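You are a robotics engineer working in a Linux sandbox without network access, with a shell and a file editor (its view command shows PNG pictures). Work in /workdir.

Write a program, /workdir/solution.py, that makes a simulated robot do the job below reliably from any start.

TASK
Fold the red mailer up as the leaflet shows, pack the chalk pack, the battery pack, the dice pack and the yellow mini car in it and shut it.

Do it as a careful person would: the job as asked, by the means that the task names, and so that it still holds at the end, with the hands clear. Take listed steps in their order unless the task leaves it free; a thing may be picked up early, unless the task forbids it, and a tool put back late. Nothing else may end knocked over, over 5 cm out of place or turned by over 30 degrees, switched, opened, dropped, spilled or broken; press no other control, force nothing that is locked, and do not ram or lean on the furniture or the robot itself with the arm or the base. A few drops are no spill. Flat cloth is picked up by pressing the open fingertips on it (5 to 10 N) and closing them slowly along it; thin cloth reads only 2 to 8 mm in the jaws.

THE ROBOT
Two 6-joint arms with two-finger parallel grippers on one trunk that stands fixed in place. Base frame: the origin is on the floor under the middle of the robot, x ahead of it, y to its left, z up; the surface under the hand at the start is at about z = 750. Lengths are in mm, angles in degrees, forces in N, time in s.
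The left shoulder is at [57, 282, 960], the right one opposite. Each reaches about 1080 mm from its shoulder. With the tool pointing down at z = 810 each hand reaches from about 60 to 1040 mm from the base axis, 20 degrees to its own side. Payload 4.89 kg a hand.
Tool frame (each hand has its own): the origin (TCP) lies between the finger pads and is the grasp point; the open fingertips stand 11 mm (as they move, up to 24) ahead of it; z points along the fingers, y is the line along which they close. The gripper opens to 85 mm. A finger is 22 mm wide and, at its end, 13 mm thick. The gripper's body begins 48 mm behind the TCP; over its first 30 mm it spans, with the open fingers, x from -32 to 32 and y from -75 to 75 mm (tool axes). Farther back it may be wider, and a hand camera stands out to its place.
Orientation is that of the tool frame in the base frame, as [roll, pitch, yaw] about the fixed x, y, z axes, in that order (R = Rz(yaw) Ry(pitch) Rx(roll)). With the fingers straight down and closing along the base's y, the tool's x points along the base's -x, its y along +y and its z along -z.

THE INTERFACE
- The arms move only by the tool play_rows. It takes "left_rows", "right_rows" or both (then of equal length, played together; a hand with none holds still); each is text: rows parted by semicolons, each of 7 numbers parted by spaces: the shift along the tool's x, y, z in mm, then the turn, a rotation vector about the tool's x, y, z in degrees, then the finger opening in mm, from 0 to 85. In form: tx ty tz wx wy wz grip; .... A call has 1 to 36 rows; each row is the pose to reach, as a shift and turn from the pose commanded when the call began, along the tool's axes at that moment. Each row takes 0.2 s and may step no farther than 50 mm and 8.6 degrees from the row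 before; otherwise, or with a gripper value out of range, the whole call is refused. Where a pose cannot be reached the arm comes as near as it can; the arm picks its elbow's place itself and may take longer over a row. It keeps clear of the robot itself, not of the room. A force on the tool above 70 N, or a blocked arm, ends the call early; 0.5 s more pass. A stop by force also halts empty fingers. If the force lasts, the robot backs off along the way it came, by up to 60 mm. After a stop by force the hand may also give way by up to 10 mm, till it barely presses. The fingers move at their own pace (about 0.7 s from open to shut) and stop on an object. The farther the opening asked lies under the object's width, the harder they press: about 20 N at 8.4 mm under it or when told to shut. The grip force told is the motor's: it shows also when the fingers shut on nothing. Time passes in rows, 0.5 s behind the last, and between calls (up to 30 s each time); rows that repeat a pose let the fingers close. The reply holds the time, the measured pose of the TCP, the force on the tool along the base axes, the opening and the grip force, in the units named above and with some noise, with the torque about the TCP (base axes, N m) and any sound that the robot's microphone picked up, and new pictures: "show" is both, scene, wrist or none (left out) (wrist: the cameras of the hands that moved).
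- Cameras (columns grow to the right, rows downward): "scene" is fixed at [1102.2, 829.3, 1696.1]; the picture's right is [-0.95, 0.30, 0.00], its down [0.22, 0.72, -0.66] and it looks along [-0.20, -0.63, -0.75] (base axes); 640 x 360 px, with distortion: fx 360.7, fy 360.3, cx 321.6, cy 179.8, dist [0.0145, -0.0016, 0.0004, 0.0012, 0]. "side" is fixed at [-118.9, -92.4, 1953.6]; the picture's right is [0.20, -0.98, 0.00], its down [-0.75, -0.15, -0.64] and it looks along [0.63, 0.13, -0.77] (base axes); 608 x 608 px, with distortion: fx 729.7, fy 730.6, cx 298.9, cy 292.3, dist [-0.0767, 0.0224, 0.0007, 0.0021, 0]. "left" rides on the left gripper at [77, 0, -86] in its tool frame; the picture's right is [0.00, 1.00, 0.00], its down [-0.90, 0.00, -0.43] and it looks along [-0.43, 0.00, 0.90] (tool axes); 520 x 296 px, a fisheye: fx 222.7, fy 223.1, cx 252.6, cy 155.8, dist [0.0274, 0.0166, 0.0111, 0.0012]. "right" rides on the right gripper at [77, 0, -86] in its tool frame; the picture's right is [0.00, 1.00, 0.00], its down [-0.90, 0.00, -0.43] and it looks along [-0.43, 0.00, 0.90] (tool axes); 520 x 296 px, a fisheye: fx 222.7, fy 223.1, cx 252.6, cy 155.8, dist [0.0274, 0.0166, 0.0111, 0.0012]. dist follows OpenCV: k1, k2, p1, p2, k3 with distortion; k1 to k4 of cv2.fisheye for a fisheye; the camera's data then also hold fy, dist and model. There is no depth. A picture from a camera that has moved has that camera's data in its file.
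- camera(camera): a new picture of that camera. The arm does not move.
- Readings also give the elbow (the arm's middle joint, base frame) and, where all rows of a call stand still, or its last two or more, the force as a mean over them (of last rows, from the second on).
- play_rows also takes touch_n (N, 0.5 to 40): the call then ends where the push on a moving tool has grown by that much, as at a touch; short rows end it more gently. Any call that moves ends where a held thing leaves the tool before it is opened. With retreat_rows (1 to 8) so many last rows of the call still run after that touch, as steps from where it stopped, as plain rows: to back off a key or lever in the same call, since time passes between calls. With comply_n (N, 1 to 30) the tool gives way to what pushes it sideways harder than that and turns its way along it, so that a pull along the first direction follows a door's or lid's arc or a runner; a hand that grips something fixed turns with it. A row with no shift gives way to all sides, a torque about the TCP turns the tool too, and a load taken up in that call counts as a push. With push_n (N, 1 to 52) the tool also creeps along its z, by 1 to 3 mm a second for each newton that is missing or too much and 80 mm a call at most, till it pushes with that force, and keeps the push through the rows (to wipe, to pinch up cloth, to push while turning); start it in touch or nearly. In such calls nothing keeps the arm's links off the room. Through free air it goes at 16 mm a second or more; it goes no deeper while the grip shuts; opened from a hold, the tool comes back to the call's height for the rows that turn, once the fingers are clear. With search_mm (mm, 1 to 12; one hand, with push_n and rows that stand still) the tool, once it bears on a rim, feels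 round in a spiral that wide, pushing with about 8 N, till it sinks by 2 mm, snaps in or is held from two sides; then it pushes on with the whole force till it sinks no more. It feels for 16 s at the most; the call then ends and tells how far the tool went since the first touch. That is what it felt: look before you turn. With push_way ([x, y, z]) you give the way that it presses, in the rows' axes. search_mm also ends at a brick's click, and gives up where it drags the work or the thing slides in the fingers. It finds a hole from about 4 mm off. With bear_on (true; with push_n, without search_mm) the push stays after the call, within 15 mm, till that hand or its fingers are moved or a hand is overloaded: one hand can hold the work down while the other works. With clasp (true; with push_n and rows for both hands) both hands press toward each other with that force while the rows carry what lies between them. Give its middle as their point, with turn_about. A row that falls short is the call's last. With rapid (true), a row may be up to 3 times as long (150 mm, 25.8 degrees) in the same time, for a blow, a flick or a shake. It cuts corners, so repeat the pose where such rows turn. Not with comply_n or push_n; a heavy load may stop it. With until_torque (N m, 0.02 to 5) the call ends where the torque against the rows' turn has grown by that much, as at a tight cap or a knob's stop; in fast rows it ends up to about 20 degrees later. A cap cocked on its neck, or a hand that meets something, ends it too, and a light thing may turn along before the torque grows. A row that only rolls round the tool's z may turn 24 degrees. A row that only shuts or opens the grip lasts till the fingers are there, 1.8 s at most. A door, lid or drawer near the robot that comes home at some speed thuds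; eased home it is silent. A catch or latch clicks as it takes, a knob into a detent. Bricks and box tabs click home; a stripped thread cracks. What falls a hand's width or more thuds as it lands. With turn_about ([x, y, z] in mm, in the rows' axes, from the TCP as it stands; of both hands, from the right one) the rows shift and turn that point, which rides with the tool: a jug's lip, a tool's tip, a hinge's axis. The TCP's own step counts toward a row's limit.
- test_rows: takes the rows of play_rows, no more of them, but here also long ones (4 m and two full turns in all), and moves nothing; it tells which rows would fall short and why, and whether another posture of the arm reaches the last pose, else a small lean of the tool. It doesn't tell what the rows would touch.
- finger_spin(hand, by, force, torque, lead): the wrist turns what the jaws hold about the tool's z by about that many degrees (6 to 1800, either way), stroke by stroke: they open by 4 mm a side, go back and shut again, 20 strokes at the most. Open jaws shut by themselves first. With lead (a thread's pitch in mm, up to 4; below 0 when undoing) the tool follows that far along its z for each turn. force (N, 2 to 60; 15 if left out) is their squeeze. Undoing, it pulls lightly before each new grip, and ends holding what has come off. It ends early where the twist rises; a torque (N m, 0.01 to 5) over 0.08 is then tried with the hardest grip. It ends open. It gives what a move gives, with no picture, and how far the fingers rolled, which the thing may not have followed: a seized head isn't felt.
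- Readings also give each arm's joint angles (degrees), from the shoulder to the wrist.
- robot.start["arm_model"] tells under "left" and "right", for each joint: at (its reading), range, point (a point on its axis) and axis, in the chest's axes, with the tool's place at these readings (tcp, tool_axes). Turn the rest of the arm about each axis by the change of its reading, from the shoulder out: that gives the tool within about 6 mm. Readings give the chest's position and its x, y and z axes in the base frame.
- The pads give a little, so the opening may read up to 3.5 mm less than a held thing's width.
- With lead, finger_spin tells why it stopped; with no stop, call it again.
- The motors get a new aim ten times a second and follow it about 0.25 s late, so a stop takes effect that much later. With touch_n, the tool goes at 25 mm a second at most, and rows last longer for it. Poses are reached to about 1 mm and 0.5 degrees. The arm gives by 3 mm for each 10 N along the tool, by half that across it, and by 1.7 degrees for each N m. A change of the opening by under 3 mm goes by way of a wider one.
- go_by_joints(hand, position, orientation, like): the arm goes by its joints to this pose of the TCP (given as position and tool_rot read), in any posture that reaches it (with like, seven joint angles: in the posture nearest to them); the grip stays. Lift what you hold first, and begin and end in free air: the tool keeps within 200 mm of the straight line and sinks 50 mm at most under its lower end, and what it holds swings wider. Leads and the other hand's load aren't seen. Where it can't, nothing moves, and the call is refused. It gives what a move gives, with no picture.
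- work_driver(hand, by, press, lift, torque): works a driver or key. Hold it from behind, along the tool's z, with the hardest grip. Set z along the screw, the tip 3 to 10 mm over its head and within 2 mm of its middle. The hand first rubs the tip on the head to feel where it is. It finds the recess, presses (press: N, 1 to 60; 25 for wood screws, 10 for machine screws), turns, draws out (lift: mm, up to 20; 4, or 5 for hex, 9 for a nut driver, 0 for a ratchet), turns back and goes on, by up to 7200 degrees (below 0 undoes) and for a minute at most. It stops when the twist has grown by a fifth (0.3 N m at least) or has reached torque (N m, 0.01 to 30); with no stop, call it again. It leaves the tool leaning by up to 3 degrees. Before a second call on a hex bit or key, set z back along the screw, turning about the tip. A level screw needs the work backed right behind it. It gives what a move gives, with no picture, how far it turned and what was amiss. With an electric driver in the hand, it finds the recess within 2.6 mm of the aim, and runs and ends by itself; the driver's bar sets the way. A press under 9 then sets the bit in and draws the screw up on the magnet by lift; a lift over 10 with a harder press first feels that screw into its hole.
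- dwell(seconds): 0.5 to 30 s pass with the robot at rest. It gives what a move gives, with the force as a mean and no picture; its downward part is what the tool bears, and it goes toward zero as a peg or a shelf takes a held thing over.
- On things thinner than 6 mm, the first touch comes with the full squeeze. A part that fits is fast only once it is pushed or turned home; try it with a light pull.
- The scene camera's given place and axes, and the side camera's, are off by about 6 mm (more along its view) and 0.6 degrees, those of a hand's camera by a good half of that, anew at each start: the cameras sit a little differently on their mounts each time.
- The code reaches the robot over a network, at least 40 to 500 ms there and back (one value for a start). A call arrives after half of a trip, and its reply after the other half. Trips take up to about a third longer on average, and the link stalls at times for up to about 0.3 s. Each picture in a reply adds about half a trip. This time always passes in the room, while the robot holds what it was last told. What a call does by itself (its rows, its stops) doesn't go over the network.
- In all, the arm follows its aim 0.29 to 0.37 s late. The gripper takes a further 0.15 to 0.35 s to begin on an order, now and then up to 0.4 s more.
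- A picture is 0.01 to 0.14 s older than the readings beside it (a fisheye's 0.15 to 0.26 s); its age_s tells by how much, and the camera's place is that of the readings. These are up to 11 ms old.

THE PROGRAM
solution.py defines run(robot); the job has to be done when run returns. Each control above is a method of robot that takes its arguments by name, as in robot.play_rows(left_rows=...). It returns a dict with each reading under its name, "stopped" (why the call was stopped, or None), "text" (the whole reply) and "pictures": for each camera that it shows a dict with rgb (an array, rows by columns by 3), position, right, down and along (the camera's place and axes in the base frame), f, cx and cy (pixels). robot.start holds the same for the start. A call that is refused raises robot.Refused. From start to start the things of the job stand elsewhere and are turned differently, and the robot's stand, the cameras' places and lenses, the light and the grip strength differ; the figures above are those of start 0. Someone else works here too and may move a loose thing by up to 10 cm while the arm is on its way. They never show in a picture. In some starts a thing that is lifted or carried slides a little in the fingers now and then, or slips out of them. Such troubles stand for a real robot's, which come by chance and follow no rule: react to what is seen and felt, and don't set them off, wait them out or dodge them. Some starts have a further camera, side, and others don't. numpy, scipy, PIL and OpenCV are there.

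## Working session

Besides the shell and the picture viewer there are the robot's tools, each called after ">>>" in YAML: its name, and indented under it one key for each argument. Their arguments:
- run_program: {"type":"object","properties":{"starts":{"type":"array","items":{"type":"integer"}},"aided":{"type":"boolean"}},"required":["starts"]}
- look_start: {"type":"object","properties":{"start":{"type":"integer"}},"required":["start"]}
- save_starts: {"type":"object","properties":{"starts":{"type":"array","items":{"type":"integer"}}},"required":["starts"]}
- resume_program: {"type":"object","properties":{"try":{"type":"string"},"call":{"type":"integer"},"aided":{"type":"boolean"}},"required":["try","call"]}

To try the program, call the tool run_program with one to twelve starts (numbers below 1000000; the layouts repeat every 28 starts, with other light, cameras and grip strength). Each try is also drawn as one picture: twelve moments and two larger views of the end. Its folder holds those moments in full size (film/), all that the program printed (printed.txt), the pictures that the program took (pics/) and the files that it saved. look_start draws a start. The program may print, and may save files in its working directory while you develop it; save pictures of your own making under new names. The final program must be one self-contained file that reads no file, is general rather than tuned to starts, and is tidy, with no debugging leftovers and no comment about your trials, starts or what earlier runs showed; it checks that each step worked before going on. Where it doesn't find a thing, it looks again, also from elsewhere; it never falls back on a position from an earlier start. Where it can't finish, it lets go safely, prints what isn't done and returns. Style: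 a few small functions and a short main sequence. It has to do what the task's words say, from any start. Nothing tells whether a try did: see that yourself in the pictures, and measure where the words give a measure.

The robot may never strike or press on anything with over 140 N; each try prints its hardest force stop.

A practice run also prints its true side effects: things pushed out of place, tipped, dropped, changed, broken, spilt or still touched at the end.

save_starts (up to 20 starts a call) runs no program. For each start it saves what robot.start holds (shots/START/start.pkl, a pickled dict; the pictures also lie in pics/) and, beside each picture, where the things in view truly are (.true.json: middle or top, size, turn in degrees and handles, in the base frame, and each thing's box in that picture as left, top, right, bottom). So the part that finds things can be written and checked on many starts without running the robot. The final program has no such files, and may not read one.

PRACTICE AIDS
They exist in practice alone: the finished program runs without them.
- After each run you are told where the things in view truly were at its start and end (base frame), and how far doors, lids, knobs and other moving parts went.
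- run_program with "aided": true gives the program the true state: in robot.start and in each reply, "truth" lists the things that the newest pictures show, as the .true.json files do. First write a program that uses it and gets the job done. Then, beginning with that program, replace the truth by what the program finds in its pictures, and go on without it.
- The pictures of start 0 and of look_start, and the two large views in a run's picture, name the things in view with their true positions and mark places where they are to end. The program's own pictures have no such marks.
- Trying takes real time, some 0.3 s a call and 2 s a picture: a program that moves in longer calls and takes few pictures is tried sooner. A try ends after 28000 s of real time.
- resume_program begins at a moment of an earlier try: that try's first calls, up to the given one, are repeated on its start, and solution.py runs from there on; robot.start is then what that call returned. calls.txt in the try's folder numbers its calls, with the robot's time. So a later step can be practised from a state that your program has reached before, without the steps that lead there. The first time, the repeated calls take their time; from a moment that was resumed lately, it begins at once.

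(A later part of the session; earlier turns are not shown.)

```bash
cd /workdir/src; cat 80_job.py dev.py fake.py mk.sh; cd ../dev; for f in load.py t_plan.py t_map.py t_why.py t_top.py; do echo "#### $f"; cat $f; done
```

```text
# ---------------------------------------------------------------- the steps

class Step:
    """A step of the job: the ways to do it, the angles that it should leave and the least that will do."""

    def __init__(self, title, ways, result=(), least=()):
        self.title, self.ways, self.result, self.least = title, ways, dict(result), dict(least)

    def done(self, rig):
        return all(rig.mailer.angles[name] >= angle for name, angle in self.least.items())

    def attempt(self, rig, way):
        """Pin the mailer down with one hand and do the work with the other."""
        worker, holder = rig.hands[way.hand], rig.hands[OTHER[way.hand]]
        make_room(rig, holder.name, [rig.mailer.frame @ pose for pose in way.pin])
        holder.travel(way.pin[0])
        holder.look()
        try:
            holder.arrive(*way.pin[1:])
            holder.press(40, rows=8, keep=True)
            way.work(worker, rig.mailer)
        except Trouble:
            worker.back_out()
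            raise
        finally:
            holder.ease_off()
            holder.arrive(*way.pin[-2::-1])


class Rolling(Step):
    """A step that is done once both tabs of a side wall have clicked home, which also fixes its angles."""

    def done(self, rig):
        locked = rig.heard.count("click") >= 2 and super().done(rig)
        if locked:
            rig.mailer.angles.update(self.result)
        return locked


class Packing(Step):
    """A step that puts one good in the mailer."""

    def __init__(self, good, names):
        work = doing(put_in, good=good)
        super().__init__(f"pack the {good.name}", [Way(name, work, None) for name in names])
        self.good, self.seeker = good, names[0]

    def done(self, rig):
        x, y, _ = rig.mailer.frame.inverse().apply(search(rig, self.seeker, self.good).middle)
        return abs(x) < WING_ROOT and abs(y) < HALF_DEPTH - 8

    def attempt(self, rig, way):
        hand, held = rig.hands[way.hand], None
        make_room(rig, way.hand, [rig.mailer.frame @ pose for pose in rehearse(way.work, rig.mailer)[0]])
        try:
            held = pick_up(rig, way.hand, self.good)
            way.work(hand, rig.mailer)
        except Trouble:
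            if held:
                put_back(hand, held)
            hand.back_out()
            raise


def doing(work, **settings):
    return lambda hand, mailer: work(hand, mailer, **settings)


def ways(*groups):
    """Every way to combine a hand, a piece of work and a pin for the other hand out of each group."""
    return [Way(name, work, held) for works, pins in groups for work in works for held in pins for name in HANDS]


def side_pins(s):
    bearing = 90 + 90 * s
    return [pin(-55 * s, -13, bearing, 10), pin(-55 * s, -13, bearing, 3), pin(-55 * s, -13, bearing + 40 * s, 14, -s * X)]


def wall_steps():
    def ears(end, angle):
        return {f"{side} {end} ear": angle for side in SIDE.values()}

    front = [([doing(raise_front, x=40 * s, camera=c * X) for c in BOTH],
              [pin(-40 * s, 10, 90 + s * aside, lean) for aside, lean in ((40, 30), (90, 25), (130, 30), (60, 12))])
             for s in BOTH]
    front += [([doing(raise_front, x=-23 * s, camera=s * X)], [pin(-78 * s, 8, 90 + s * aside, 42) for aside in (60, 90, 115)])
              for s in BOTH]
    back = [([doing(fold_back, s=s, camera=c * s * X) for c in BOTH],
             [pin(x * s, -30, -90, 42) for x in (30, -20)]) for s in BOTH]
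    over = [([doing(fold_front, s=s)], [pin(-50 * s, 22, 90 + 90 * s, lean, -Y) for lean in (20, 30, 12)]) for s in BOTH]
    return [Step("raise the front wall", ways(*front), {"front wall": 47}, {"front wall": 28}),
            Step("fold the back wall", ways(*back), {"back wall": 88, "lid": -18, **ears("back", -41)}, {"back wall": 78}),
            Step("fold the front wall", ways(*over), {"front wall": 90, **ears("front", -33)}, {"front wall": 78})]


def side_steps():
    ears, sides, wings = [], [], []
    for s, side in SIDE.items():
        pair, wing = (f"{side} front ear", f"{side} back ear"), f"{side} lid wing"
        ears.append(Step(f"fold the {side} ears", ways(([doing(fold_ears, s=s)], side_pins(s))),
                         dict.fromkeys((*pair, "front wall", "back wall"), 88), dict.fromkeys(pair, 65)))
        sides.append(Rolling(f"roll the {side} side wall", ways(([doing(roll_side, s=s)], side_pins(s))),
                             {f"{side} outer wall": 90, f"{side} wall top": 92, f"{side} inner wall": 88},
                             {f"{side} outer wall": 75}))
        wings.append(Step(f"fold the {side} lid wing", ways(([doing(fold_wing, s=s)], [lid_stop(s)])),
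                          {wing: 94, "lid": -18}, {wing: 75}))
    return ears + sides[::-1] + wings


def tuck_step():
    groups = [([doing(fold_tuck, x=35 * s, camera=s * X)], [pin(-50 * s, -15, 90 + 90 * s, lean, -Y) for lean in (10, 20)])
              for s in BOTH]
    return Step("crease the tuck flap", ways(*groups), {"tuck flap": 58, "lid": -28}, {"tuck flap": 42})


def packing_steps(room):
    """A step for each good, to be done by a hand that reaches the whole board."""
    board = on_table(*room.board)

    def reach(name):
        return max(posture(name, [board @ tips(vec(0, y, 10), axes(-Z, s * X)) for y in (-130, 0, 130)]).slack.min() for s in BOTH)

    names = sorted(HANDS, key=reach, reverse=True)
    return [Packing(good, names[:1 + (reach(names[1]) > PLENTY)]) for good in GOODS]


def shut_step():
    groups = [([doing(shut_lid, x=x * s, camera=-s * X) for x in (40, 0)], [wall_pin(s)]) for s in BOTH]
    return Step("shut the lid", ways(*groups), {"lid": 90, "tuck flap": 90}, {"lid": 84, "tuck flap": 76})


# ---------------------------------------------------------------- moving the mailer

def front_wall_grips(mailer):
    """Poses before and on the front wall, from which the fingers can pinch it."""
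    along = -Y * cos(mailer.angles["front wall"]) + Z * sin(mailer.angles["front wall"])
    grips = [tips(vec(x * s, -HALF_DEPTH, CARD / 2) + along * 30, axes(-along * cos(slant) - s * X * sin(slant), c * s * X))
             for s in BOTH for x, slant, c in ((35, 0, 1), (35, 0, -1), (45, 30, -1))]
    return [[grip.backed(85).opened(30), grip] for grip in grips]


def flat_grips():
    """Poses over and on the flat base, from which the open fingertips can drag it."""
    grips = [tips(vec(0, 10, CARD + 4), axes(-Z, heading(bearing)), 85) for bearing in (0, 90, 180, 270)]
    return [[grip.shifted(Z * 100), grip] for grip in grips]


def slide(rig, name, poses, track, flat):
    """Take the mailer along a track of places with one grip."""
    hand, (before, grip) = rig.hands[name], poses
    hand.require(norm(track[0, :2] - rig.mailer.place[:2]) < 25, "the mailer has gone astray")
    make_room(rig, name, [on_table(*place) @ pose for pose in poses for place in track])
    hand.travel(before)
    hand.look()
    places = smoothed(np.vstack([rig.mailer.place, track[1:]]))
    try:
        if flat:
            hand.arrive(grip)
            hand.press(16)
            grip = hand.here
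        else:
            hand.move(grip.opened(30))
            hand.grip(0, hold=3)
            hand.require(1 < hand.opening < 8, "the fingers missed the front wall")
        hand.move(*(on_table(*place) @ grip.shifted(Z * (0 if flat else 1.5)) for place in places), frame=WORLD)
        rig.mailer.place = places[-1]
        hand.move(grip, grip.opened(before.grip), hold=2)
        hand.arrive(before)
    except Trouble:
        hand.back_out()
        raise


def move_mailer(rig, steps):
    """Slide the mailer to where the coming steps fit: by its front wall or, while that is flat, by pressing on it."""
    flat = rig.mailer.angles["front wall"] < 28
    grips = list(itertools.product(HANDS, flat_grips() if flat else front_wall_grips(rig.mailer)))
    for i, ((name, poses), track) in enumerate(slide_route(rig, steps, grips, [0] if flat else np.arange(-180, 180, 10))):
        if i:
            survey(rig)
        slide(rig, name, poses, track, flat)


# ---------------------------------------------------------------- the job

def carry_out(rig, steps):
    """Work at the first of the steps, in one way after another, till it is seen to be done."""
    step, tried, rig.heard = steps[0], [], ""
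    for _ in range(8):
        if step.done(rig):
            return
        fitting = sorted(ways_that_fit(rig, step), key=tried.count)
        try:
            if fitting:
                tried.append(fitting[0])
                step.attempt(rig, fitting[0])
            else:
                move_mailer(rig, steps)
        except Trouble as trouble:
            print(f"{step.title}: {trouble}")
        survey(rig, step.result if tried else ())
    if not step.done(rig):
        raise Trouble("it has failed too often")


def run(robot):
    rig, steps = Rig(robot), [*wall_steps(), *side_steps(), tuck_step()]
    try:
        get_bearings(rig)
        steps += [*packing_steps(rig.room), shut_step()]
        while steps:
            carry_out(rig, steps)
            steps.pop(0)
        print("The mailer is folded, packed and shut.")
    except (Trouble, robot.Refused) as trouble:
        print(f"Giving up, as {trouble}.  Not done: {'; '.join(step.title for step in steps)}.")
        for hand in rig.hands.values():
            with contextlib.suppress(Trouble, robot.Refused):
                hand.back_out()

# ================================================================ development overlay
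import builtins, pickle, traceback
np.set_printoptions(precision=1, suppress=True, linewidth=200)
LOG, TR = open('log.txt', 'w'), open('trace.txt', 'w')
def log(*a, **k): builtins.print(*a, **k, file=LOG, flush=True)
TRUTH = {}
_call = Rig.call
NCALL = [0]
def _traced(self, control, **a):
    r = _call(self, control, **a); NCALL[0] += 1
    for t in r.get('truth') or []: TRUTH[t['name']] = t
    if 'left_wrist_force' in r:
        import sys
        f = sys._getframe(1); names = []
        while f:
            if f.f_code.co_name not in ('play', 'move', 'arrive', 'travel', 'grip', 'press', 'wait', 'ease_off'): names.append('%s:%d' % (f.f_code.co_name, f.f_lineno)); break
            f = f.f_back
        F = self.mailer.frame; s = '%d %.0f %s' % (NCALL[0], r['time_s'], names[0])
        for h in self.hands.values():
            m = F.inverse() @ h.measured(); tip = m.p + m.R[:, 2] * finger_length(min(85, h.opening))
            s += ' %s%s %s F%s g%.1f' % ('*' if h.name + '_rows' in a else '', h.name[0].upper(), tip, F.R.T @ h.reading('wrist_force'), h.opening)
        notes = [l[:160] for l in r['text'].split('\n') if not l.startswith(('time_s', 'left_', 'right_', 'chest', 'stops so', 'hardest')) and 'joints allow' not in l and 'changed by as much' not in l and l.strip()]
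        TR.write(re.sub(r' +', ' ', s) + ' ' + ' | '.join(notes) + '\n'); TR.flush()
    return r
Rig.call = _traced
def short(angles): return ' '.join('%s=%.0f' % (''.join(w[0] for w in k.split()), v) for k, v in angles.items() if abs(v) > 1.5)
def true_mailer():
    t = TRUTH['red mailer']
    return Mailer([*t['centre'][:2], t['yaw']], {n: TRUTH['red mailer ' + n]['now'] for n in list(PANELS)[1:] if 'red mailer ' + n in TRUTH})

REC = []
def snap(self):
    for c in ('scene', 'side') + HANDS:
        try: self.rig.call('camera', camera=c)
        except Exception: pass
    if 'red mailer' in TRUTH: m = true_mailer(); log('  snap', NCALL[0], m.place, short({k: v for k, v in m.angles.items() if 'lid' in k or 'tuck' in k or k == 'front wall'}))
Hand.snap = snap; Rehearsal.snap = Rehearsal.nothing
_shoot = shoot
def shoot(rig, cameras=CAMERAS):
    v = _shoot(rig, cameras)
    REC.append(dict(call=NCALL[0], cameras=list(cameras), aims={n: (h.measured().p, h.measured().R, h.opening) for n, h in rig.hands.items()}, truth=dict(TRUTH), place=rig.mailer.place.copy(), angles=dict(rig.mailer.angles), mounts={k: m.copy() for k, m in rig.mounts.items()}, room=rig.room and (rig.room.table, rig.room.leaflet, rig.room.board), pics=[{k: x for k, x in w.lens.items() if k != 'rgb'} for w in v]))
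    pickle.dump(REC, open('looks.pkl', 'wb'))
    return v
_measure = measure
def measure(rig, views, expected):
    import sys, time
    t0 = time.process_time(); share = _measure(rig, views, expected); m = rig.mailer
    s = '  %s #%d c%d %s sh%.2f %.0fs %s' % (sys._getframe(2).f_code.co_name if sys._getframe(1).f_code.co_name == 'look' else 'survey', len(REC) - 1, NCALL[0], m.place.round(), share, time.process_time() - t0, short({k: m.angles[k] for k in expected}))
    if 'red mailer' in TRUTH:
        t = true_mailer(); e = m.place - t.place; e[2] = wrap(e[2])
        s += ' ERR %s' % e + (' tilt %s' % TRUTH['red mailer']['tilt'] if TRUTH['red mailer']['tilt'] else '') + ' TRUE ' + short({k: v + 1e-3 * 0 for k, v in t.angles.items() if k in expected or abs(v - m.angles[k]) > 7})
    log(re.sub(r' +', ' ', s)); return share
_search = search
def search(rig, name, good):
    p = _search(rig, name, good); t = TRUTH.get(good.name)
    log('  search #%d' % (len(REC) - 1), good.name, p.middle[:2].round(), 'in box', rig.mailer.frame.inverse().apply(p.middle)[:2].round(), 'w%.0f' % p.width, t and ('ERR %s %.0f' % (p.middle[:2] - t['centre'][:2], wrap(2 * (p.yaw - t['yaw'])) / 2))); return p
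def _logged(cls):
    f = cls.attempt
    def attempt(self, rig, way):
        log(self.title.upper(), 'way', self.ways.index(way), way.hand, 'c%d t%.0f' % (NCALL[0], rig.readings['time_s']))
        try: f(self, rig, way)
        except Trouble as e: log('  TROUBLE', e, 'c%d' % NCALL[0]); raise
        finally:
            if rig.heard.strip(): log('  ', rig.heard.strip())
    cls.attempt = attempt
_logged(Step); _logged(Packing)
_move = move_mailer
def move_mailer(rig, steps):
    log('MOVE c%d t%.0f' % (NCALL[0], rig.readings['time_s']))
    try: _move(rig, steps)
    except Trouble as e: log('  TROUBLE', e); raise
    log('  to', rig.mailer.place)
_run = run
def run(robot):
    try: _run(robot)
    except Exception: log(traceback.format_exc()); print('CRASH')
    import resource; log('END cpu %.0f mem %.0f' % (resource.getrusage(0).ru_utime, resource.getrusage(0).ru_maxrss / 1e3))
# kinematic stand-in for the robot: checks the program's logic offline
import pickle,json,glob,numpy as np
from scipy.spatial.transform import Rotation as Rot
def truth(s):
    T={}
    for f in glob.glob(f'/workdir/shots/{s}/pics/*true.json'):
        for t in json.load(open(f))['things']: T[t['name']]=t
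    return T
class Fake:
    class Refused(Exception): pass
    def __init__(s,n):
        s.start=pickle.load(open(f'/workdir/shots/{n}/start.pkl','rb')); s.start['truth']=list(truth(n).values()); s.s={k:v for k,v in s.start.items() if k not in('truth',)}; s.s['text']=''; s.s['stopped']=None
    def play_rows(s,**a):
        for h in('left','right'):
            if h+'_rows' in a:
                rows=np.array([[float(v) for v in r.split()] for r in a[h+'_rows'].split(';')]); assert len(rows)<=36
                Rs=Rot.from_rotvec(np.vstack([[0,0,0],rows[:,3:6]]),degrees=True); assert np.degrees((Rs[:-1].inv()*Rs[1:]).magnitude()).max()<8.6
                assert np.linalg.norm(np.diff(np.vstack([[0,0,0],rows[:,:3]]),axis=0),axis=1).max()<50
                R=Rot.from_euler('xyz',s.s[h+'_tool_rot'],True); r=rows[3 if 'touch_n' in a and len(rows)>3 else -1]
                s.s[h+'_position']=np.array(s.s[h+'_position'])+R.apply(r[:3]); s.s[h+'_tool_rot']=(R*Rot.from_rotvec(r[3:6],degrees=True)).as_euler('xyz',True); s.s[h+'_opening']=r[6]
                s.s['time_s']+=.2*len(rows)+.8
        return dict(s.s,stopped='touch' if 'touch_n' in a else None)
    def dwell(s,seconds): s.s['time_s']+=seconds; return dict(s.s)
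    def camera(s,camera): return dict(s.s)
#!/bin/bash
cd /workdir/src; cat [1-9]*.py "$@" > ../solution.py; python3 -m py_compile ../solution.py && echo ok $(wc -l < ../solution.py)
#### load.py
import glob,sys,pickle,json,time
sys.path.insert(0,'/workdir/src')
exec(''.join(open(f).read() for f in sorted(glob.glob('/workdir/src/[1-9]*.py'))))
from fake import Fake,truth
np.set_printoptions(precision=1, suppress=True, linewidth=200)
def sheet(T,C,f='/workdir/pics/s.png'):
    h=max(t.shape[0] for t in T); w=max(t.shape[1] for t in T)
    T=[np.pad(t,((0,h-t.shape[0]),(0,w-t.shape[1]),(0,0))) for t in T]
    while len(T)%C: T.append(T[0]*0)
    cv2.imwrite(f,np.vstack([np.hstack(T[i:i+C]) for i in range(0,len(T),C)])[...,::-1])
def img(v): return np.ascontiguousarray(np.clip(255*(v.rgb*.55)**.8,0,255).astype(np.uint8))
def dots(im,uv,c,k=1):
    for u,w in np.reshape(uv,(-1,2)):
        if abs(u)<1e4 and abs(w)<1e4: cv2.circle(im,(int(round((u+.5)*k*8-4)),int(round((w+.5)*k*8-4))),6,c,-1,cv2.LINE_AA,3)
#### t_plan.py
from load import *
import resource
R=pickle.load(open('rooms.pkl','rb'))
def true_room(s):
    t=truth(s); m=t['red mailer']; b=t['goods board']
    ta,le,_=R[s]
    return Room(ta,le,vec(*b['centre'][:2],b['yaw'])),Mailer([*m['centre'][:2],m['yaw']])
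Hand.felt=lambda s,d:20.
Hand.snap=Rehearsal.snap=lambda s:None
def _look(s,expected=()): s.rig.mailer.angles.update(expected)
Hand.look=_look
STATE={}
def survey(rig,expected=()):
    for n in HANDS:
        if not watch(rig,n): STATE['out'].append('nowatch'+n[0])
def search(rig,name,good):
    if STATE.get(good.name): return Spot(rig.mailer.frame.p,0,30)
    t=truth(STATE['s'])[good.name]; return Spot(vec(*t['centre'][:2],TABLE),t['yaw'],good.size[1])
import load; load.search=search; load.survey=lambda r: (survey(r),STATE['out'].append('+'))
_req=Hand.require
Hand.require=lambda s,c,t: None if any(w in t for w in('missed','slipped','in the way','does not go')) else _req(s,c,t)
def sim(s):
    STATE.clear(); STATE['s']=s; out=STATE['out']=[]; rig=Rig(Fake(s)); rig.room,rig.mailer=true_room(s); survey(rig); t0=time.time()
    out.append('%s edge %.0f'%(rig.mailer.place.round(),on_table(*rig.room.table).inverse().apply(rig.mailer.frame.p)[1]))
    steps=[*wall_steps(),*side_steps(),tuck_step(),*packing_steps(rig.room),shut_step()]
    for i,step in enumerate(steps):
        tried=[]
        for k in range(4):
            fit=sorted(ways_that_fit(rig,step),key=tried.count)
            try:
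                if fit:
                    tried.append(fit[0]); mg=rate_ways(rig.room,step,rig.mailer,rig.mailer.place[None]).max()
                    step.attempt(rig,fit[0]); rig.mailer.angles.update(step.result); out.append('%d%s%.0f'%(i,fit[0].hand[0],mg))
                    if isinstance(step,Packing): STATE[step.good.name]=1
                    survey(rig); break
                else:
                    move_mailer(rig,steps[i:]); out.append('->%s'%rig.mailer.place.round())
            except Trouble as e:
                out.append('!%d %s'%(i,e))
                if 'no room' in str(e): k=9; break
            survey(rig)
        else: k=9
        if k==9: out.append('FAIL'); break
    print(s,' '.join(out),'cpu %.0f sim %.0f mem %.0f'%(time.time()-t0,rig.readings['time_s'],resource.getrusage(0).ru_maxrss/1e3),flush=True)
if __name__=='__main__':
    for s in [int(a) for a in sys.argv[1:]]: sim(s)
#### t_map.py
from t_top import *
s=int(sys.argv[1]); room,m=true_room(s); m0=m
steps=[*wall_steps(),*side_steps(),tuck_step(),packing_steps(room)[0],shut_step()]
P=np.array(list(itertools.product(np.arange(-360,361,30),np.arange(-360,361,30),np.arange(-180,180,15))),float)+m.place
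T=[]
for i,st in enumerate(steps):
    L=P[lies_clear(room,st,m,P)>5]; r=rate_ways(room,st,m,L).max(0); ok=L[r>8]
    y=np.round(wrap(ok[:,2])); u,c=np.unique(y,return_counts=True)
    print(i,st.title,len(L),len(ok),'best %.0f'%r.max(),' '.join('%.0f:%d'%p for p in zip(u,c)),flush=True)
    T.append(top(room,[Mailer(L[r.argmax()],m.angles)],.36,'%d %s'%(i,st.title),ok)[130:,:520]); m=m.bent(st.result)
sheet(T,4)
#### t_why.py
from t_top import *
def why(room,st,m,place,top=6):
    out=[]
    for i,w in enumerate(st.ways):
        path,foot=rehearse(w.work,m); a=posture(w.hand,path,place[None]); d=dict(wslack=a.slack.min(),wroom=room.gap(a.balls,RADII).min(),foot=room.support(placed(foot,place[None])).min())
        if w.pin: b=posture(OTHER[w.hand],w.pin,place[None]); d.update(hslack=b.slack.min(),hroom=room.gap(b.balls,RADII).min(),gap=gap_between(a.balls,b.balls[:,-1:])[0]+10)
        out.append((min(d.values()),i,w.hand,' '.join('%s %.0f'%kv for kv in d.items())))
    for o in sorted(out,reverse=True)[:top]: print('   ',*o[1:])
if __name__=='__main__':
  for s in (2,14):
    room,m=true_room(s); st=wall_steps()[0]
    P=np.array(list(itertools.product(np.arange(-360,361,20),np.arange(-360,361,20),[0])),float)+m.place
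    L=P[lies_clear(room,st,m,P)>12]; r=rate_ways(room,st,m,L).max(0)
    for k in np.argsort(-r)[:3]: print(s,L[k],r[k]); why(room,st,m,L[k],4)
#### t_top.py
from t_plan import *
def top(room,ms,k=.3,label='',pts=None):
    im=np.full((int(1900*k),int(1700*k),3),255,np.uint8)
    f=lambda p:np.stack([(1150-p[...,1])*k,(1500-p[...,0])*k],-1).astype(np.int32)
    def poly(F,P,c,t=1): cv2.polylines(im,[f(F.apply(at_height(np.array(P,float),0)))],True,c,t)
    poly(on_table(*room.table),[(-900,0),(900,0),(900,600),(-900,600)],(0,0,0))
    poly(on_table(*room.leaflet),[(-210,0),(210,0),(210,260),(-210,260)],(0,150,0))
    poly(on_table(*room.board),[(-75,-150),(75,-150),(75,150),(-75,150)],(150,100,0),2)
    poly(on_table(0,0,0),[(-190,-580),(190,-580),(190,580),(-190,580)],(120,120,120))
    for n in HANDS: cv2.circle(im,tuple(int(v) for v in f(SHOULDER[n])),int(70*k),(0,0,255),1)
    for m,c in zip(ms,((255,0,0),(255,0,255),(255,150,0))):
        for n,P in folded(m.angles).items(): poly(m.frame@P,PANELS[n].outline,c)
    if pts is not None:
        for p in pts: q=f(p); cv2.line(im,tuple(int(v) for v in q),tuple(int(v) for v in f(p[:2]+25*heading(p[2]+90)[:2])),(0,160,200),1); im[q[1],q[0]]=0
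    cv2.putText(im,label,(5,20),0,.6,(0,0,0),2); return im[:int(1600*k)]
if __name__=='__main__':
    T=[]
    for s in map(int,sys.argv[1:]): r,m=true_room(s); T.append(top(r,[m],label=str(s)))
    sheet(T,4)
```

```bash
cd /workdir/src; cat 50_seeing.py
```

```text
# ---------------------------------------------------------------- pictures

class View:
    """One picture: how it maps to space, where it is red and where the robot or the leaflet hides things."""

    sights = {}

    def __init__(self, rig, camera, picture):
        self.camera, self.lens, self.mount = camera, picture, rig.mounts[camera]
        self.given = Pose(picture["position"], np.c_[picture["right"], picture["down"], picture["along"]])
        rgb = cv2.GaussianBlur(picture["rgb"].astype(np.float32), (0, 0), .6) + 2
        pixels = rgb[::4, ::4].reshape(-1, 3)
        grey = pixels[pixels.max(1) < 1.5 * pixels.min(1)]
        self.rgb = rgb / np.median(grey[grey.sum(1) >= np.median(grey.sum(1))], 0)
        r, g, b = self.rgb.transpose(2, 0, 1)
        self.redness = r - (g + b) / 2
        red = (r > 1.5 * g) & (r > 1.5 * b) & (g < 1.35 * b)
        red &= ndimage.binary_erosion(red) | (self.redness > .55 * ndimage.maximum_filter(self.redness, 3))
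        self.hidden, near_robot = self.robot_masks(rig)
        dark = (self.rgb.max(2) < np.where(near_robot, .45, .15)) & ~red
        self.card = np.where(red, 1, np.where(self.hidden | ndimage.binary_dilation(dark), 0, -1)).astype(np.float32)
        if rig.room:
            self.mask_leaflet(rig.room.leaflet)

    @property
    def pose(self):
        return self.given @ Pose(self.mount[:3], turn(self.mount[3:], 1.0))

    def project(self, points):
        x, y, z = np.moveaxis(self.pose.inverse().apply(points), -1, 0)
        k = self.lens["dist"]
        if self.lens["model"] == "fisheye":
            radius = np.hypot(x, y) + 1e-9
            angle = np.arctan2(radius, z)
            scale = angle * np.polyval([*k[::-1], 1], angle * angle) / radius
            u, v = x * scale, y * scale
        else:
            x, y = np.clip(np.array([x, y]) / np.maximum(z, 1), -2, 2)
            square = x * x + y * y
            scale = np.polyval([k[4], k[1], k[0], 1], square) + 2 * (k[2] * y + k[3] * x)
            u, v = x * scale + k[3] * square, y * scale + k[2] * square
        return np.stack([self.lens["f"] * u + self.lens["cx"], self.lens["fy"] * v + self.lens["cy"]], -1)

    def rays(self, pixels=None):
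        """The direction in which these pixels look, or all; none beyond the picture."""
        if self.camera not in self.sights:
            lens, (rows, columns) = self.lens, np.indices(self.rgb.shape[:2])
            flat = np.stack([(columns - lens["cx"]) / lens["f"], (rows - lens["cy"]) / lens["fy"]], -1)
            undistort = cv2.fisheye.undistortPoints if lens["model"] == "fisheye" else cv2.undistortPoints
            flat = undistort(flat.reshape(-1, 1, 2), np.eye(3), np.array(lens["dist"], float)).reshape(flat.shape)
            self.sights[self.camera] = unit(np.dstack([flat, np.ones(rows.shape)])).transpose(2, 0, 1).astype(np.float32)
        parts = [part if pixels is None else read_off(part, pixels) for part in self.sights[self.camera]]
        return np.stack(parts, -1) @ self.pose.R.T.astype(np.float32)

    def robot_masks(self, rig):
        """Where the picture shows the arms, and where it might."""
        def cover(balls, radii):
            balls = (balls - self.pose.p).astype(np.float32)
            mask = (rays @ balls.T > np.sqrt(np.maximum(0, dot(balls, balls) - radii ** 2))).any(-1)
            return cv2.resize(mask.astype(np.uint8), self.rgb.shape[1::-1], interpolation=cv2.INTER_NEAREST) > 0

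        rays, sure, maybe = self.rays()[::2, ::2], False, False
        for name, hand in rig.hands.items():
            balls = posture(name, [hand.measured().opened(min(hand.opening, 85))]).balls[0, 0]
            if name == self.camera:
                sure, maybe = sure | cover(balls[TOOL][:4], TOOL_RADII[:4]), maybe | cover(balls[TOOL][:6], TOOL_RADII[:6] + 25)
            else:
                sure, maybe = sure | cover(balls, RADII + 6), maybe | cover(balls, RADII + 35)
            sure |= cover(SHOULDER[name] - np.outer((0, 70, 140), Z), np.full(3, 80))
        return sure, maybe

    def mask_leaflet(self, leaflet):
        x, y = pierce(leaflet_sheet(leaflet), self.pose.p, self.rays())
        self.card[(abs(x) < SHEET[0] / 2 + 8) & (abs(y) < SHEET[1] / 2 + 8)] = 0

    def sample(self, image, points):
        """What a map of this picture holds where it shows the points."""
        return read_off(image, self.project(points))


def read_off(image, pixels):
    return ndimage.map_coordinates(image, np.moveaxis(pixels[..., ::-1], -1, 0), order=1)


def pierce(plane, eye, rays):
    """Where rays from the eye meet the xy plane of a pose, in its axes; far out where they miss it."""
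    eye, rays = plane.inverse().apply(eye), rays @ plane.R
    reach = -eye[2] / np.where(rays[..., 2] * eye[2] < 0, rays[..., 2], -1e-9 * eye[2])
    return eye[0] + reach * rays[..., 0], eye[1] + reach * rays[..., 1]


def best_place(score, around, span, step):
    """The place (x, y, yaw) that scores best and its score: first on a grid, then on finer ones."""
    span, step = vec(*span), vec(*step)
    for _ in range(3):
        offsets = [np.arange(-(half // stride), half // stride + 1) * stride for half, stride in zip(span, step)]
        places = around + np.array(list(itertools.product(*offsets)))
        scores = np.hstack([score(places[i:i + 1000]) for i in range(0, len(places), 1000)])
        around, span, step = places[scores.argmax()], np.minimum(span, step * 1.01), step / 3
    return around, scores.max()


def contrast(view, image, inner, outer, limit):
    """A score for places: by how much a map is higher at the inner points of a thing than at the outer ones."""
    def score(places):
        inside, outside = (view.sample(image, placed(points, places)) for points in (inner, outer))
        return np.clip(np.where(inside * outside == 0, 0, inside - outside), -limit, limit).mean(-1) / limit
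    return score


def rim_pairs(size, gaps):
    """Points just inside and just outside the rim of a rectangle."""
    rim, out = rim_of([(s * size[0] / 2, t * size[1] / 2) for s, t in ((1, 1), (-1, 1), (-1, -1), (1, -1))], 40)
    return (np.vstack([rim + s * gap * out for gap in gaps]) for s in (-1, 1))


# ---------------------------------------------------------------- finding the room

CELL = 5.0
PLAN = np.stack(np.meshgrid(np.arange(0, 1400, CELL), np.arange(-1000, 1200, CELL), TABLE), -1)[:, :, 0]


def find_blank(view):
    """The place of the flat blank: the largest red patch on the plane of the table, within the arms' reach."""
    patches, count = ndimage.label((view.sample(view.card, PLAN) > 0) & (norm(PLAN[..., :2] - (100, 0)) < 1000))
    if not count:
        raise Trouble("nothing red is in view")
    middle = PLAN[patches == np.bincount(patches.ravel())[1:].argmax() + 1].mean(0)
    place, score = best_place(overlap([view], Mailer()), vec(*middle[:2], 0), (120, 120, 180), (15, 15, 9))
    if score < .6:
        raise Trouble("no flat blank is in view")
    return place


def edge_map(views):
    """For each cell of the table's plane, the edge that the views show there, as the square of its normal."""
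    edges, count = 0, 1
    for view in views:
        pixels = view.project(PLAN)
        plain = ndimage.binary_erosion(read_off(view.card, pixels) < -.99)
        for channel in np.log(view.rgb).transpose(2, 0, 1):
            down, across = np.gradient(read_off(channel, pixels))
            slope = across + 1j * down
            edges = edges + plain * slope ** 2 / (abs(slope) ** 2 + .04 ** 2)
        count = count + plain
    return edges / count


def find_table(views, blank):
    """The place of the table's front edge: a long straight edge before the blank, with another a table's depth behind."""
    edges, line = edge_map(views), np.arange(-600, 600, 12)[:, None] * X

    def place(guesses):
        return np.c_[blank[:2] - guesses[:, :1] * heading(guesses[:, 2] + 90)[:, :2], guesses[:, 2]]

    def score(guesses):
        points = placed(np.vstack([line, line + DEPTH * Y]), place(guesses))
        found = read_off(edges, (points - PLAN[0, 0])[..., :2] / CELL).mean(-1)
        return -(found * np.exp(-2j * np.radians(guesses[:, 2]))).real

    facing = atan(blank[1], blank[0]) - 90
    return place(best_place(score, vec(DEPTH / 2, 0, facing), (DEPTH / 2 - 30, 0, 90), (6, 1, 1))[0][None])[0]


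def in_all(scores):
    return lambda places: sum(score(places) for score in scores)


def on_the_table(table, what, scores, swing, step):
    """The place on the table that scores best."""
    def place(guesses):
        return np.c_[placed(at_height(guesses[:, :2], 0), table[None])[0, :, :2], guesses[:, 2] + table[2]]

    guess, best = best_place(lambda guesses: in_all(scores)(place(guesses)), vec(0, DEPTH / 2, 0),
                             (800, DEPTH / 2 - 40, swing), (24, 24, step))
    if best < .3:
        raise Trouble(f"the {what} is not in view")
    return place(guess[None])[0]


def leaflet_score(view, blank):
    """A score for places of the leaflet, whose paper is warmer in colour than wall and table."""
    warm = np.clip(np.log(view.rgb[..., 0] / view.rgb[..., 2]), -.1, .2) + 1
    warm[shows(view, Mailer(blank), view.rays()) | view.hidden | (view.rgb.max(2) < .15)] = 0
    return contrast(view, warm, *(LEANING_SHEET.apply(points) for points in rim_pairs(SHEET, (6, 22))), .1)


def board_score(view):
    r, g, b = view.rgb.transpose(2, 0, 1)
    wood = np.where(view.hidden | (view.card > 0), 0, 1 + (g > 1.2 * b) * (r > g) * 1.0)
    return contrast(view, wood, *(points + BOARD[2] * Z for points in rim_pairs(BOARD, (6, 20))), 1)


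def find_room(views, blank):
    table = find_table(views, blank)
    leaflet = on_the_table(table, "leaflet", [leaflet_score(view, blank) for view in views], 35, 7)
    for view in views:
        view.mask_leaflet(leaflet)
    return Room(table, leaflet, on_the_table(table, "board", [board_score(view) for view in views], 90, 12))


# ---------------------------------------------------------------- measuring the mailer

Outline = namedtuple("Outline", "points panels errors slopes due")


def overlap(views, mailer):
    """A score for places: how much of the mailer would lie where the pictures are red."""
    points = mailer.points(COARSE)
    return lambda places: np.mean([view.sample(view.card, placed(points, places)).mean(-1) for view in views], 0)


def faces_toward(view, mailer):
    """The pose of that face of each panel which the camera sees."""
    frame, eye = mailer.frame, view.pose.p
    poses = {name: frame @ pose for name, pose in folded(mailer.angles).items()}
    return {name: pose.backed(-CARD * ((eye - pose.p) @ pose.R[:, 2] > 0)) for name, pose in poses.items()}


def shows(view, mailer, rays, names=PANELS):
    """Which of the rays meet one of these panels."""
    met, eye, faces = np.zeros(rays.shape[:-1], bool), view.pose.p, faces_toward(view, mailer)
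    for name in names:
        spots = np.stack([*pierce(faces[name], eye, rays), np.ones(met.shape)], -1)
        met |= (spots @ BOUNDS[name].T).max(-1) < 0
    return met


def outline_errors(view, mailer, reach):
    """Points of the mailer's outline that the view shows, each with its panel and how far off the seen edge is.

    Also gives, for each point, by how much a shift of it would lessen that error.  Errors are in
    multiples of what is usual.
    """
    faces = faces_toward(view, mailer)
    points = np.vstack([faces[name].apply(RIMS[name][0]) for name in PANELS])
    outward = np.vstack([RIMS[name][1] @ faces[name].R.T for name in PANELS])
    panel = np.repeat(np.arange(len(PANELS)), [len(RIMS[name][0]) for name in PANELS])
    normals = np.array([face.R[:, 2] for face in faces.values()])[panel]
    pixels = view.project(points)
    slopes = np.stack([view.project(points + axis) - pixels for axis in (X, Y, Z)], 1)
    across = unit(dot(slopes.swapaxes(1, 2), np.cross(normals, outward)[:, None])[:, ::-1] * (1, -1) + 1e-9)
    slopes = dot(slopes, across[:, None])
    sense = np.sign(dot(slopes, outward))[:, None]
    across, slopes = across * sense, slopes * sense

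    def beside(offsets):
        return pixels[:, None] + across[:, None] * offsets[..., None]

    probes = beside(np.maximum(1, norm(slopes))[:, None] * vec(-1.5, 1.5, 4))
    rays = view.rays(probes)
    outlined = (shows(view, mailer, rays) == (True, False, False)).all(1) & (norm(rays).min(1) > .9)
    offsets = np.arange(-reach, reach + .1, .5)
    red = read_off(view.card, beside(offsets)) > .5
    ends = np.where(red[:, :-1] & ~red[:, 1:], abs(offsets[:-1]), np.inf)
    around = offsets[ends.argmin(1), None] + np.linspace(-2.5, 2.5, 11)
    card, redness = read_off(view.card, beside(around)), read_off(view.redness, beside(around))
    good = outlined & np.isfinite(ends.min(1)) & (card[:, :2].min(1) > .9) & (card[:, -2:].max(1) < -.9)
    share = (redness - redness[:, -1:]) / np.maximum(redness[:, :1] - redness[:, -1:], .02)
    errors = around[:, 0] + .5 * share.clip(0, 1.1).sum(1) - .25
    usual = np.hypot(.6, .7 * norm(slopes))
    due = outlined & (abs(read_off(view.card, beside(vec(-2, 2)))).min(1) > .9)
    return Outline(points[good], panel[good], (errors / usual)[good], (slopes / usual[:, None])[good], (due | good).sum())


def linearised(view, mailer, reach):
    """Outline errors, and how they change with the place, the creases and the mounts of the cameras."""
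    points, panel, errors, slopes, _ = outline_errors(view, mailer, reach)
    frame, poses, camera = mailer.frame, folded(mailer.angles), view.pose

    def turning(axis, pivot):
        return dot(slopes, np.cross(np.radians(axis), points - pivot))

    columns = [slopes[:, 0], slopes[:, 1], turning(Z, frame.p)]
    for name in CREASES:
        pose, moved = frame @ poses[name], np.isin(panel, [list(PANELS).index(far) for far in carried_by(name)])
        columns.append(moved * turning(pose.R @ np.cross(PANELS[name].out, Z), pose.apply(PANELS[name].hinge + Z * CARD / 2)))
    mount = np.array([*(-slopes @ axis for axis in camera.R.T), *(-turning(axis, camera.p) for axis in camera.R.T)])
    columns += [column * (name == view.camera) for name in CAMERAS for column in mount]
    return errors, np.array(columns).T


def fit_outline(views, mailer, doubt, mounts=None, reaches=(8, 5, 3, 3)):
    """Move the mailer till its outline lies on the pictures' red edges.

    The doubt says how far each crease may be off.  Mounts that are given are set right in the same go.
    """
    mount_doubt = np.hstack([vec(6, 6, 9, .6, .6, .6) * (1 if name == "scene" else .55) for name in CAMERAS])
    spread = np.r_[40, 40, 15, [doubt[name] for name in CREASES], mount_doubt * (1 if mounts else 1e-4)]
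    gone = np.zeros(len(spread))
    for reach in reaches:
        errors, slopes = (np.concatenate(parts) for parts in zip(*(linearised(view, mailer, reach) for view in views)))
        step, weights = 0 * gone, np.ones(len(errors))
        for scale in (4, 2, 1, 1, 1):
            weighted = slopes.T * weights / 4
            step = np.linalg.solve(weighted @ slopes + np.diag(spread ** -2.), weighted @ errors - gone / spread ** 2)
            weights = 1 / (1 + ((errors - slopes @ step) / scale) ** 2) ** 2
        gone += step
        mailer.place = mailer.place + step[:3]
        mailer.angles = {name: mailer.angles[name] + change for name, change in zip(CREASES, step[3:])}
        for name, change in zip(CAMERAS if mounts else (), step[-18:].reshape(3, 6)):
            mounts[name] += change


def agreement(views, mailer):
    """The share of the mailer's outline that the pictures bear out."""
    outlines = [outline_errors(view, mailer, 4) for view in views]
    return sum((abs(outline.errors) < 2).sum() for outline in outlines) / (10 + sum(outline.due for outline in outlines))


def scan_crease(views, mailer, name):
    """The angle of a crease at which its panels best explain the red that the rest leaves unexplained."""
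    moving, poses, now = carried_by(name), folded(mailer.angles), mailer.angles[name]
    crease = mailer.frame @ poses[name] @ Pose(PANELS[name].hinge + Z * CARD / 2, np.eye(3))
    relative = {far: crease.inverse() @ mailer.frame @ poses[far] for far in moving}
    angles = np.r_[now, np.arange(0 if PANELS[name].parent == "base" else -72, 125, 6)]
    spins = (crease.R @ turn(np.cross(PANELS[name].out, Z), angles - now)).swapaxes(1, 2)
    points = crease.p + np.vstack([relative[far].apply(FINE[far]) for far in moving]) @ spins
    normals = np.vstack([np.tile(relative[far].R[:, 2], (len(FINE[far]), 1)) for far in moving]) @ spins
    area = 0
    for view in views:
        rays = unit(points - view.pose.p)
        bare = ~shows(view, mailer, rays, [other for other in PANELS if other not in moving])
        area = area + 64 * (view.sample(view.card, points) * bare * abs(dot(rays, normals))).sum(1)
    return angles[np.argmax(area - 250 * (angles != now) - 4 * abs(angles - now))]


def misfit(views, mailer):
    """The area that is red in the pictures but not in the model, or the other way round."""
    middle, area = mailer.frame.apply(vec(0, 60, 30)), 0
    for view in views:
        rays, card = view.rays()[::3, ::3], view.card[::3, ::3]
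        near = (card != 0) & (norm(np.cross(rays, middle - view.pose.p)) < 450)
        wrong = shows(view, mailer, rays[near]) != (card[near] > 0)
        area += wrong.sum() * (3 * norm(middle - view.pose.p) / view.lens["f"]) ** 2
    return area


def measure_mailer(views, guesses, loose):
    """The mailer as the pictures show it, and how well they agree with it.

    Earlier guesses and simpler readings of the pictures are kept unless a later one fits clearly better.
    """
    def fitted(guess, scan):
        mailer = guess.bent({})
        doubt = {name: 10 if name in loose else 3 if abs(angle) > 3 else .5 for name, angle in guess.angles.items()}
        for _ in range(2 if scan else 0):
            for name in loose:
                mailer.angles[name] = scan_crease(views, mailer, name)
        fit_outline(views, mailer, doubt)
        return mailer

    def searched(guess):
        return Mailer(best_place(overlap(views, guess), guess.place, (140, 140, 40), (20, 20, 10))[0], guess.angles)

    best, least, share = None, np.inf, 0
    for starts in (guesses, map(searched, guesses)):
        for guess, scan in itertools.product(starts, (False, True)[:1 + bool(loose)]):
            mailer = fitted(guess, scan)
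            area = misfit(views, mailer)
            if area < least - 700:
                best, least, share = mailer, area, agreement(views, mailer)
        if share > .55:
            break
    return best, share


# ---------------------------------------------------------------- finding the goods

Good = namedtuple("Good", "name size colour set_down shove_to")
Spot = namedtuple("Spot", "middle yaw width")
GOODS = (Good("chalk pack", (74, 33, 17), lambda r, g, b: (g > 1.25 * r) & (g > 1.15 * b), -30, -61),
         Good("battery pack", (54, 31, 17), lambda r, g, b: (b > 1.3 * g) & (r > 1.1 * g) & (b > r), 0, -28),
         Good("dice pack", (68, 20, 19), lambda r, g, b: (b > 1.45 * g) & (g > 1.15 * r), 20, -2),
         Good("yellow mini car", (68, 29, 21), lambda r, g, b: (g > 2.3 * b) & (g < r) & (r < 1.45 * g), 40, None))


def spot_good(view, room, good):
    """Where this view shows a good on the table or the board, or None."""
    def on_level(pixels, floor):
        level = Pose(Z * (TABLE + floor + .65 * good.size[2]), np.eye(3))
        return np.stack([*pierce(level, view.pose.p, view.rays(pixels)), np.full(len(pixels), TABLE)], -1)

    coloured = good.colour(*view.rgb.transpose(2, 0, 1)) & (view.rgb.max(2) > .2)
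    patches, _ = ndimage.label(ndimage.binary_dilation(coloured, iterations=2))
    best = (.3, None)
    for label, box in enumerate(ndimage.find_objects(patches), 1):
        pixels = (np.argwhere(coloured[box] & (patches[box] == label)) + (box[0].start, box[1].start))[:, ::-1] * 1.0
        middle = on_level(pixels.mean(0)[None], BOARD[2])
        if len(pixels) < 10 or not -12 < on_table(*room.table).inverse().apply(middle[0])[1] < DEPTH:
            continue
        on_board = block(on_table(*room.board), BOARD).distance(middle)[0] < 0
        centre, sides, angle = cv2.minAreaRect(on_level(pixels, BOARD[2] * on_board)[:, :2].astype(np.float32))
        ratios = np.sort(sides)[::-1] / good.size[:2] + 1e-6
        likeness = np.prod(np.minimum(ratios, 1 / ratios))
        if likeness > best[0]:
            best = (likeness, Spot(vec(*centre, TABLE), angle + 90 * (sides[1] > sides[0]), min(sides)))
    return best[1]
```

```bash
cd /workdir/dev; export OMP_NUM_THREADS=1; timeout 500 python3 t_why.py; python3 t_top.py 2 11 12 14 0 3 13 23
```

```text
2 [385. 509. -87.] -1.5500368092373265
    41 right wslack -18 wroom 18 foot 59 hslack 68 hroom 25 gap -53
    9 right wslack -2 wroom 18 foot 60 hslack -23 hroom 87 gap -55
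    1 right wslack -2 wroom 18 foot 60 hslack -23 hroom 87 gap -55
    22 left wslack -57 wroom 18 foot 56 hslack -13 hroom 67 gap 5
2 [345. 489. -87.] -8.44696044921875
    33 right wslack -32 wroom -10 foot 17 hslack -3 hroom 83 gap -31
    35 right wslack -32 wroom -10 foot 17 hslack 54 hroom 84 gap -41
    37 right wslack -32 wroom -10 foot 17 hslack 71 hroom 58 gap -42
    11 right wslack 29 wroom -8 foot 20 hslack 65 hroom 88 gap -45
2 [345. 509. -87.] -8.44696044921875
    13 right wslack 9 wroom -8 foot 20 hslack 24 hroom 55 gap -44
    5 right wslack 9 wroom -8 foot 20 hslack 24 hroom 55 gap -44
    11 right wslack 9 wroom -8 foot 20 hslack 73 hroom 88 gap -49
    3 right wslack 9 wroom -8 foot 20 hslack 73 hroom 88 gap -49
14 [340. 477. -83.] -8.44696044921875
    37 right wslack -14 wroom -15 foot 11 hslack 53 hroom 48 gap -41
    35 right wslack -14 wroom -15 foot 11 hslack 59 hroom 69 gap -43
    33 right wslack -14 wroom -15 foot 11 hslack 4 hroom 78 gap -45
    41 right wslack 29 wroom -10 foot 16 hslack 64 hroom 18 gap -47
14 [340. 497. -83.] -8.44696044921875
    33 right wslack -34 wroom -15 foot 11 hslack -0 hroom 74 gap -36
    37 right wslack -34 wroom -15 foot 11 hslack 64 hroom 48 gap -44
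    13 right wslack 25 wroom -8 foot 18 hslack 9 hroom 41 gap -44
    5 right wslack 25 wroom -8 foot 18 hslack 9 hroom 41 gap -44
14 [340. 517. -83.] -8.44696044921875
    13 right wslack 6 wroom -8 foot 18 hslack 19 hroom 41 gap -46
    5 right wslack 6 wroom -8 foot 18 hslack 19 hroom 41 gap -46
    11 right wslack 6 wroom -8 foot 18 hslack 69 hroom 78 gap -47
    3 right wslack 6 wroom -8 foot 18 hslack 69 hroom 78 gap -47
```

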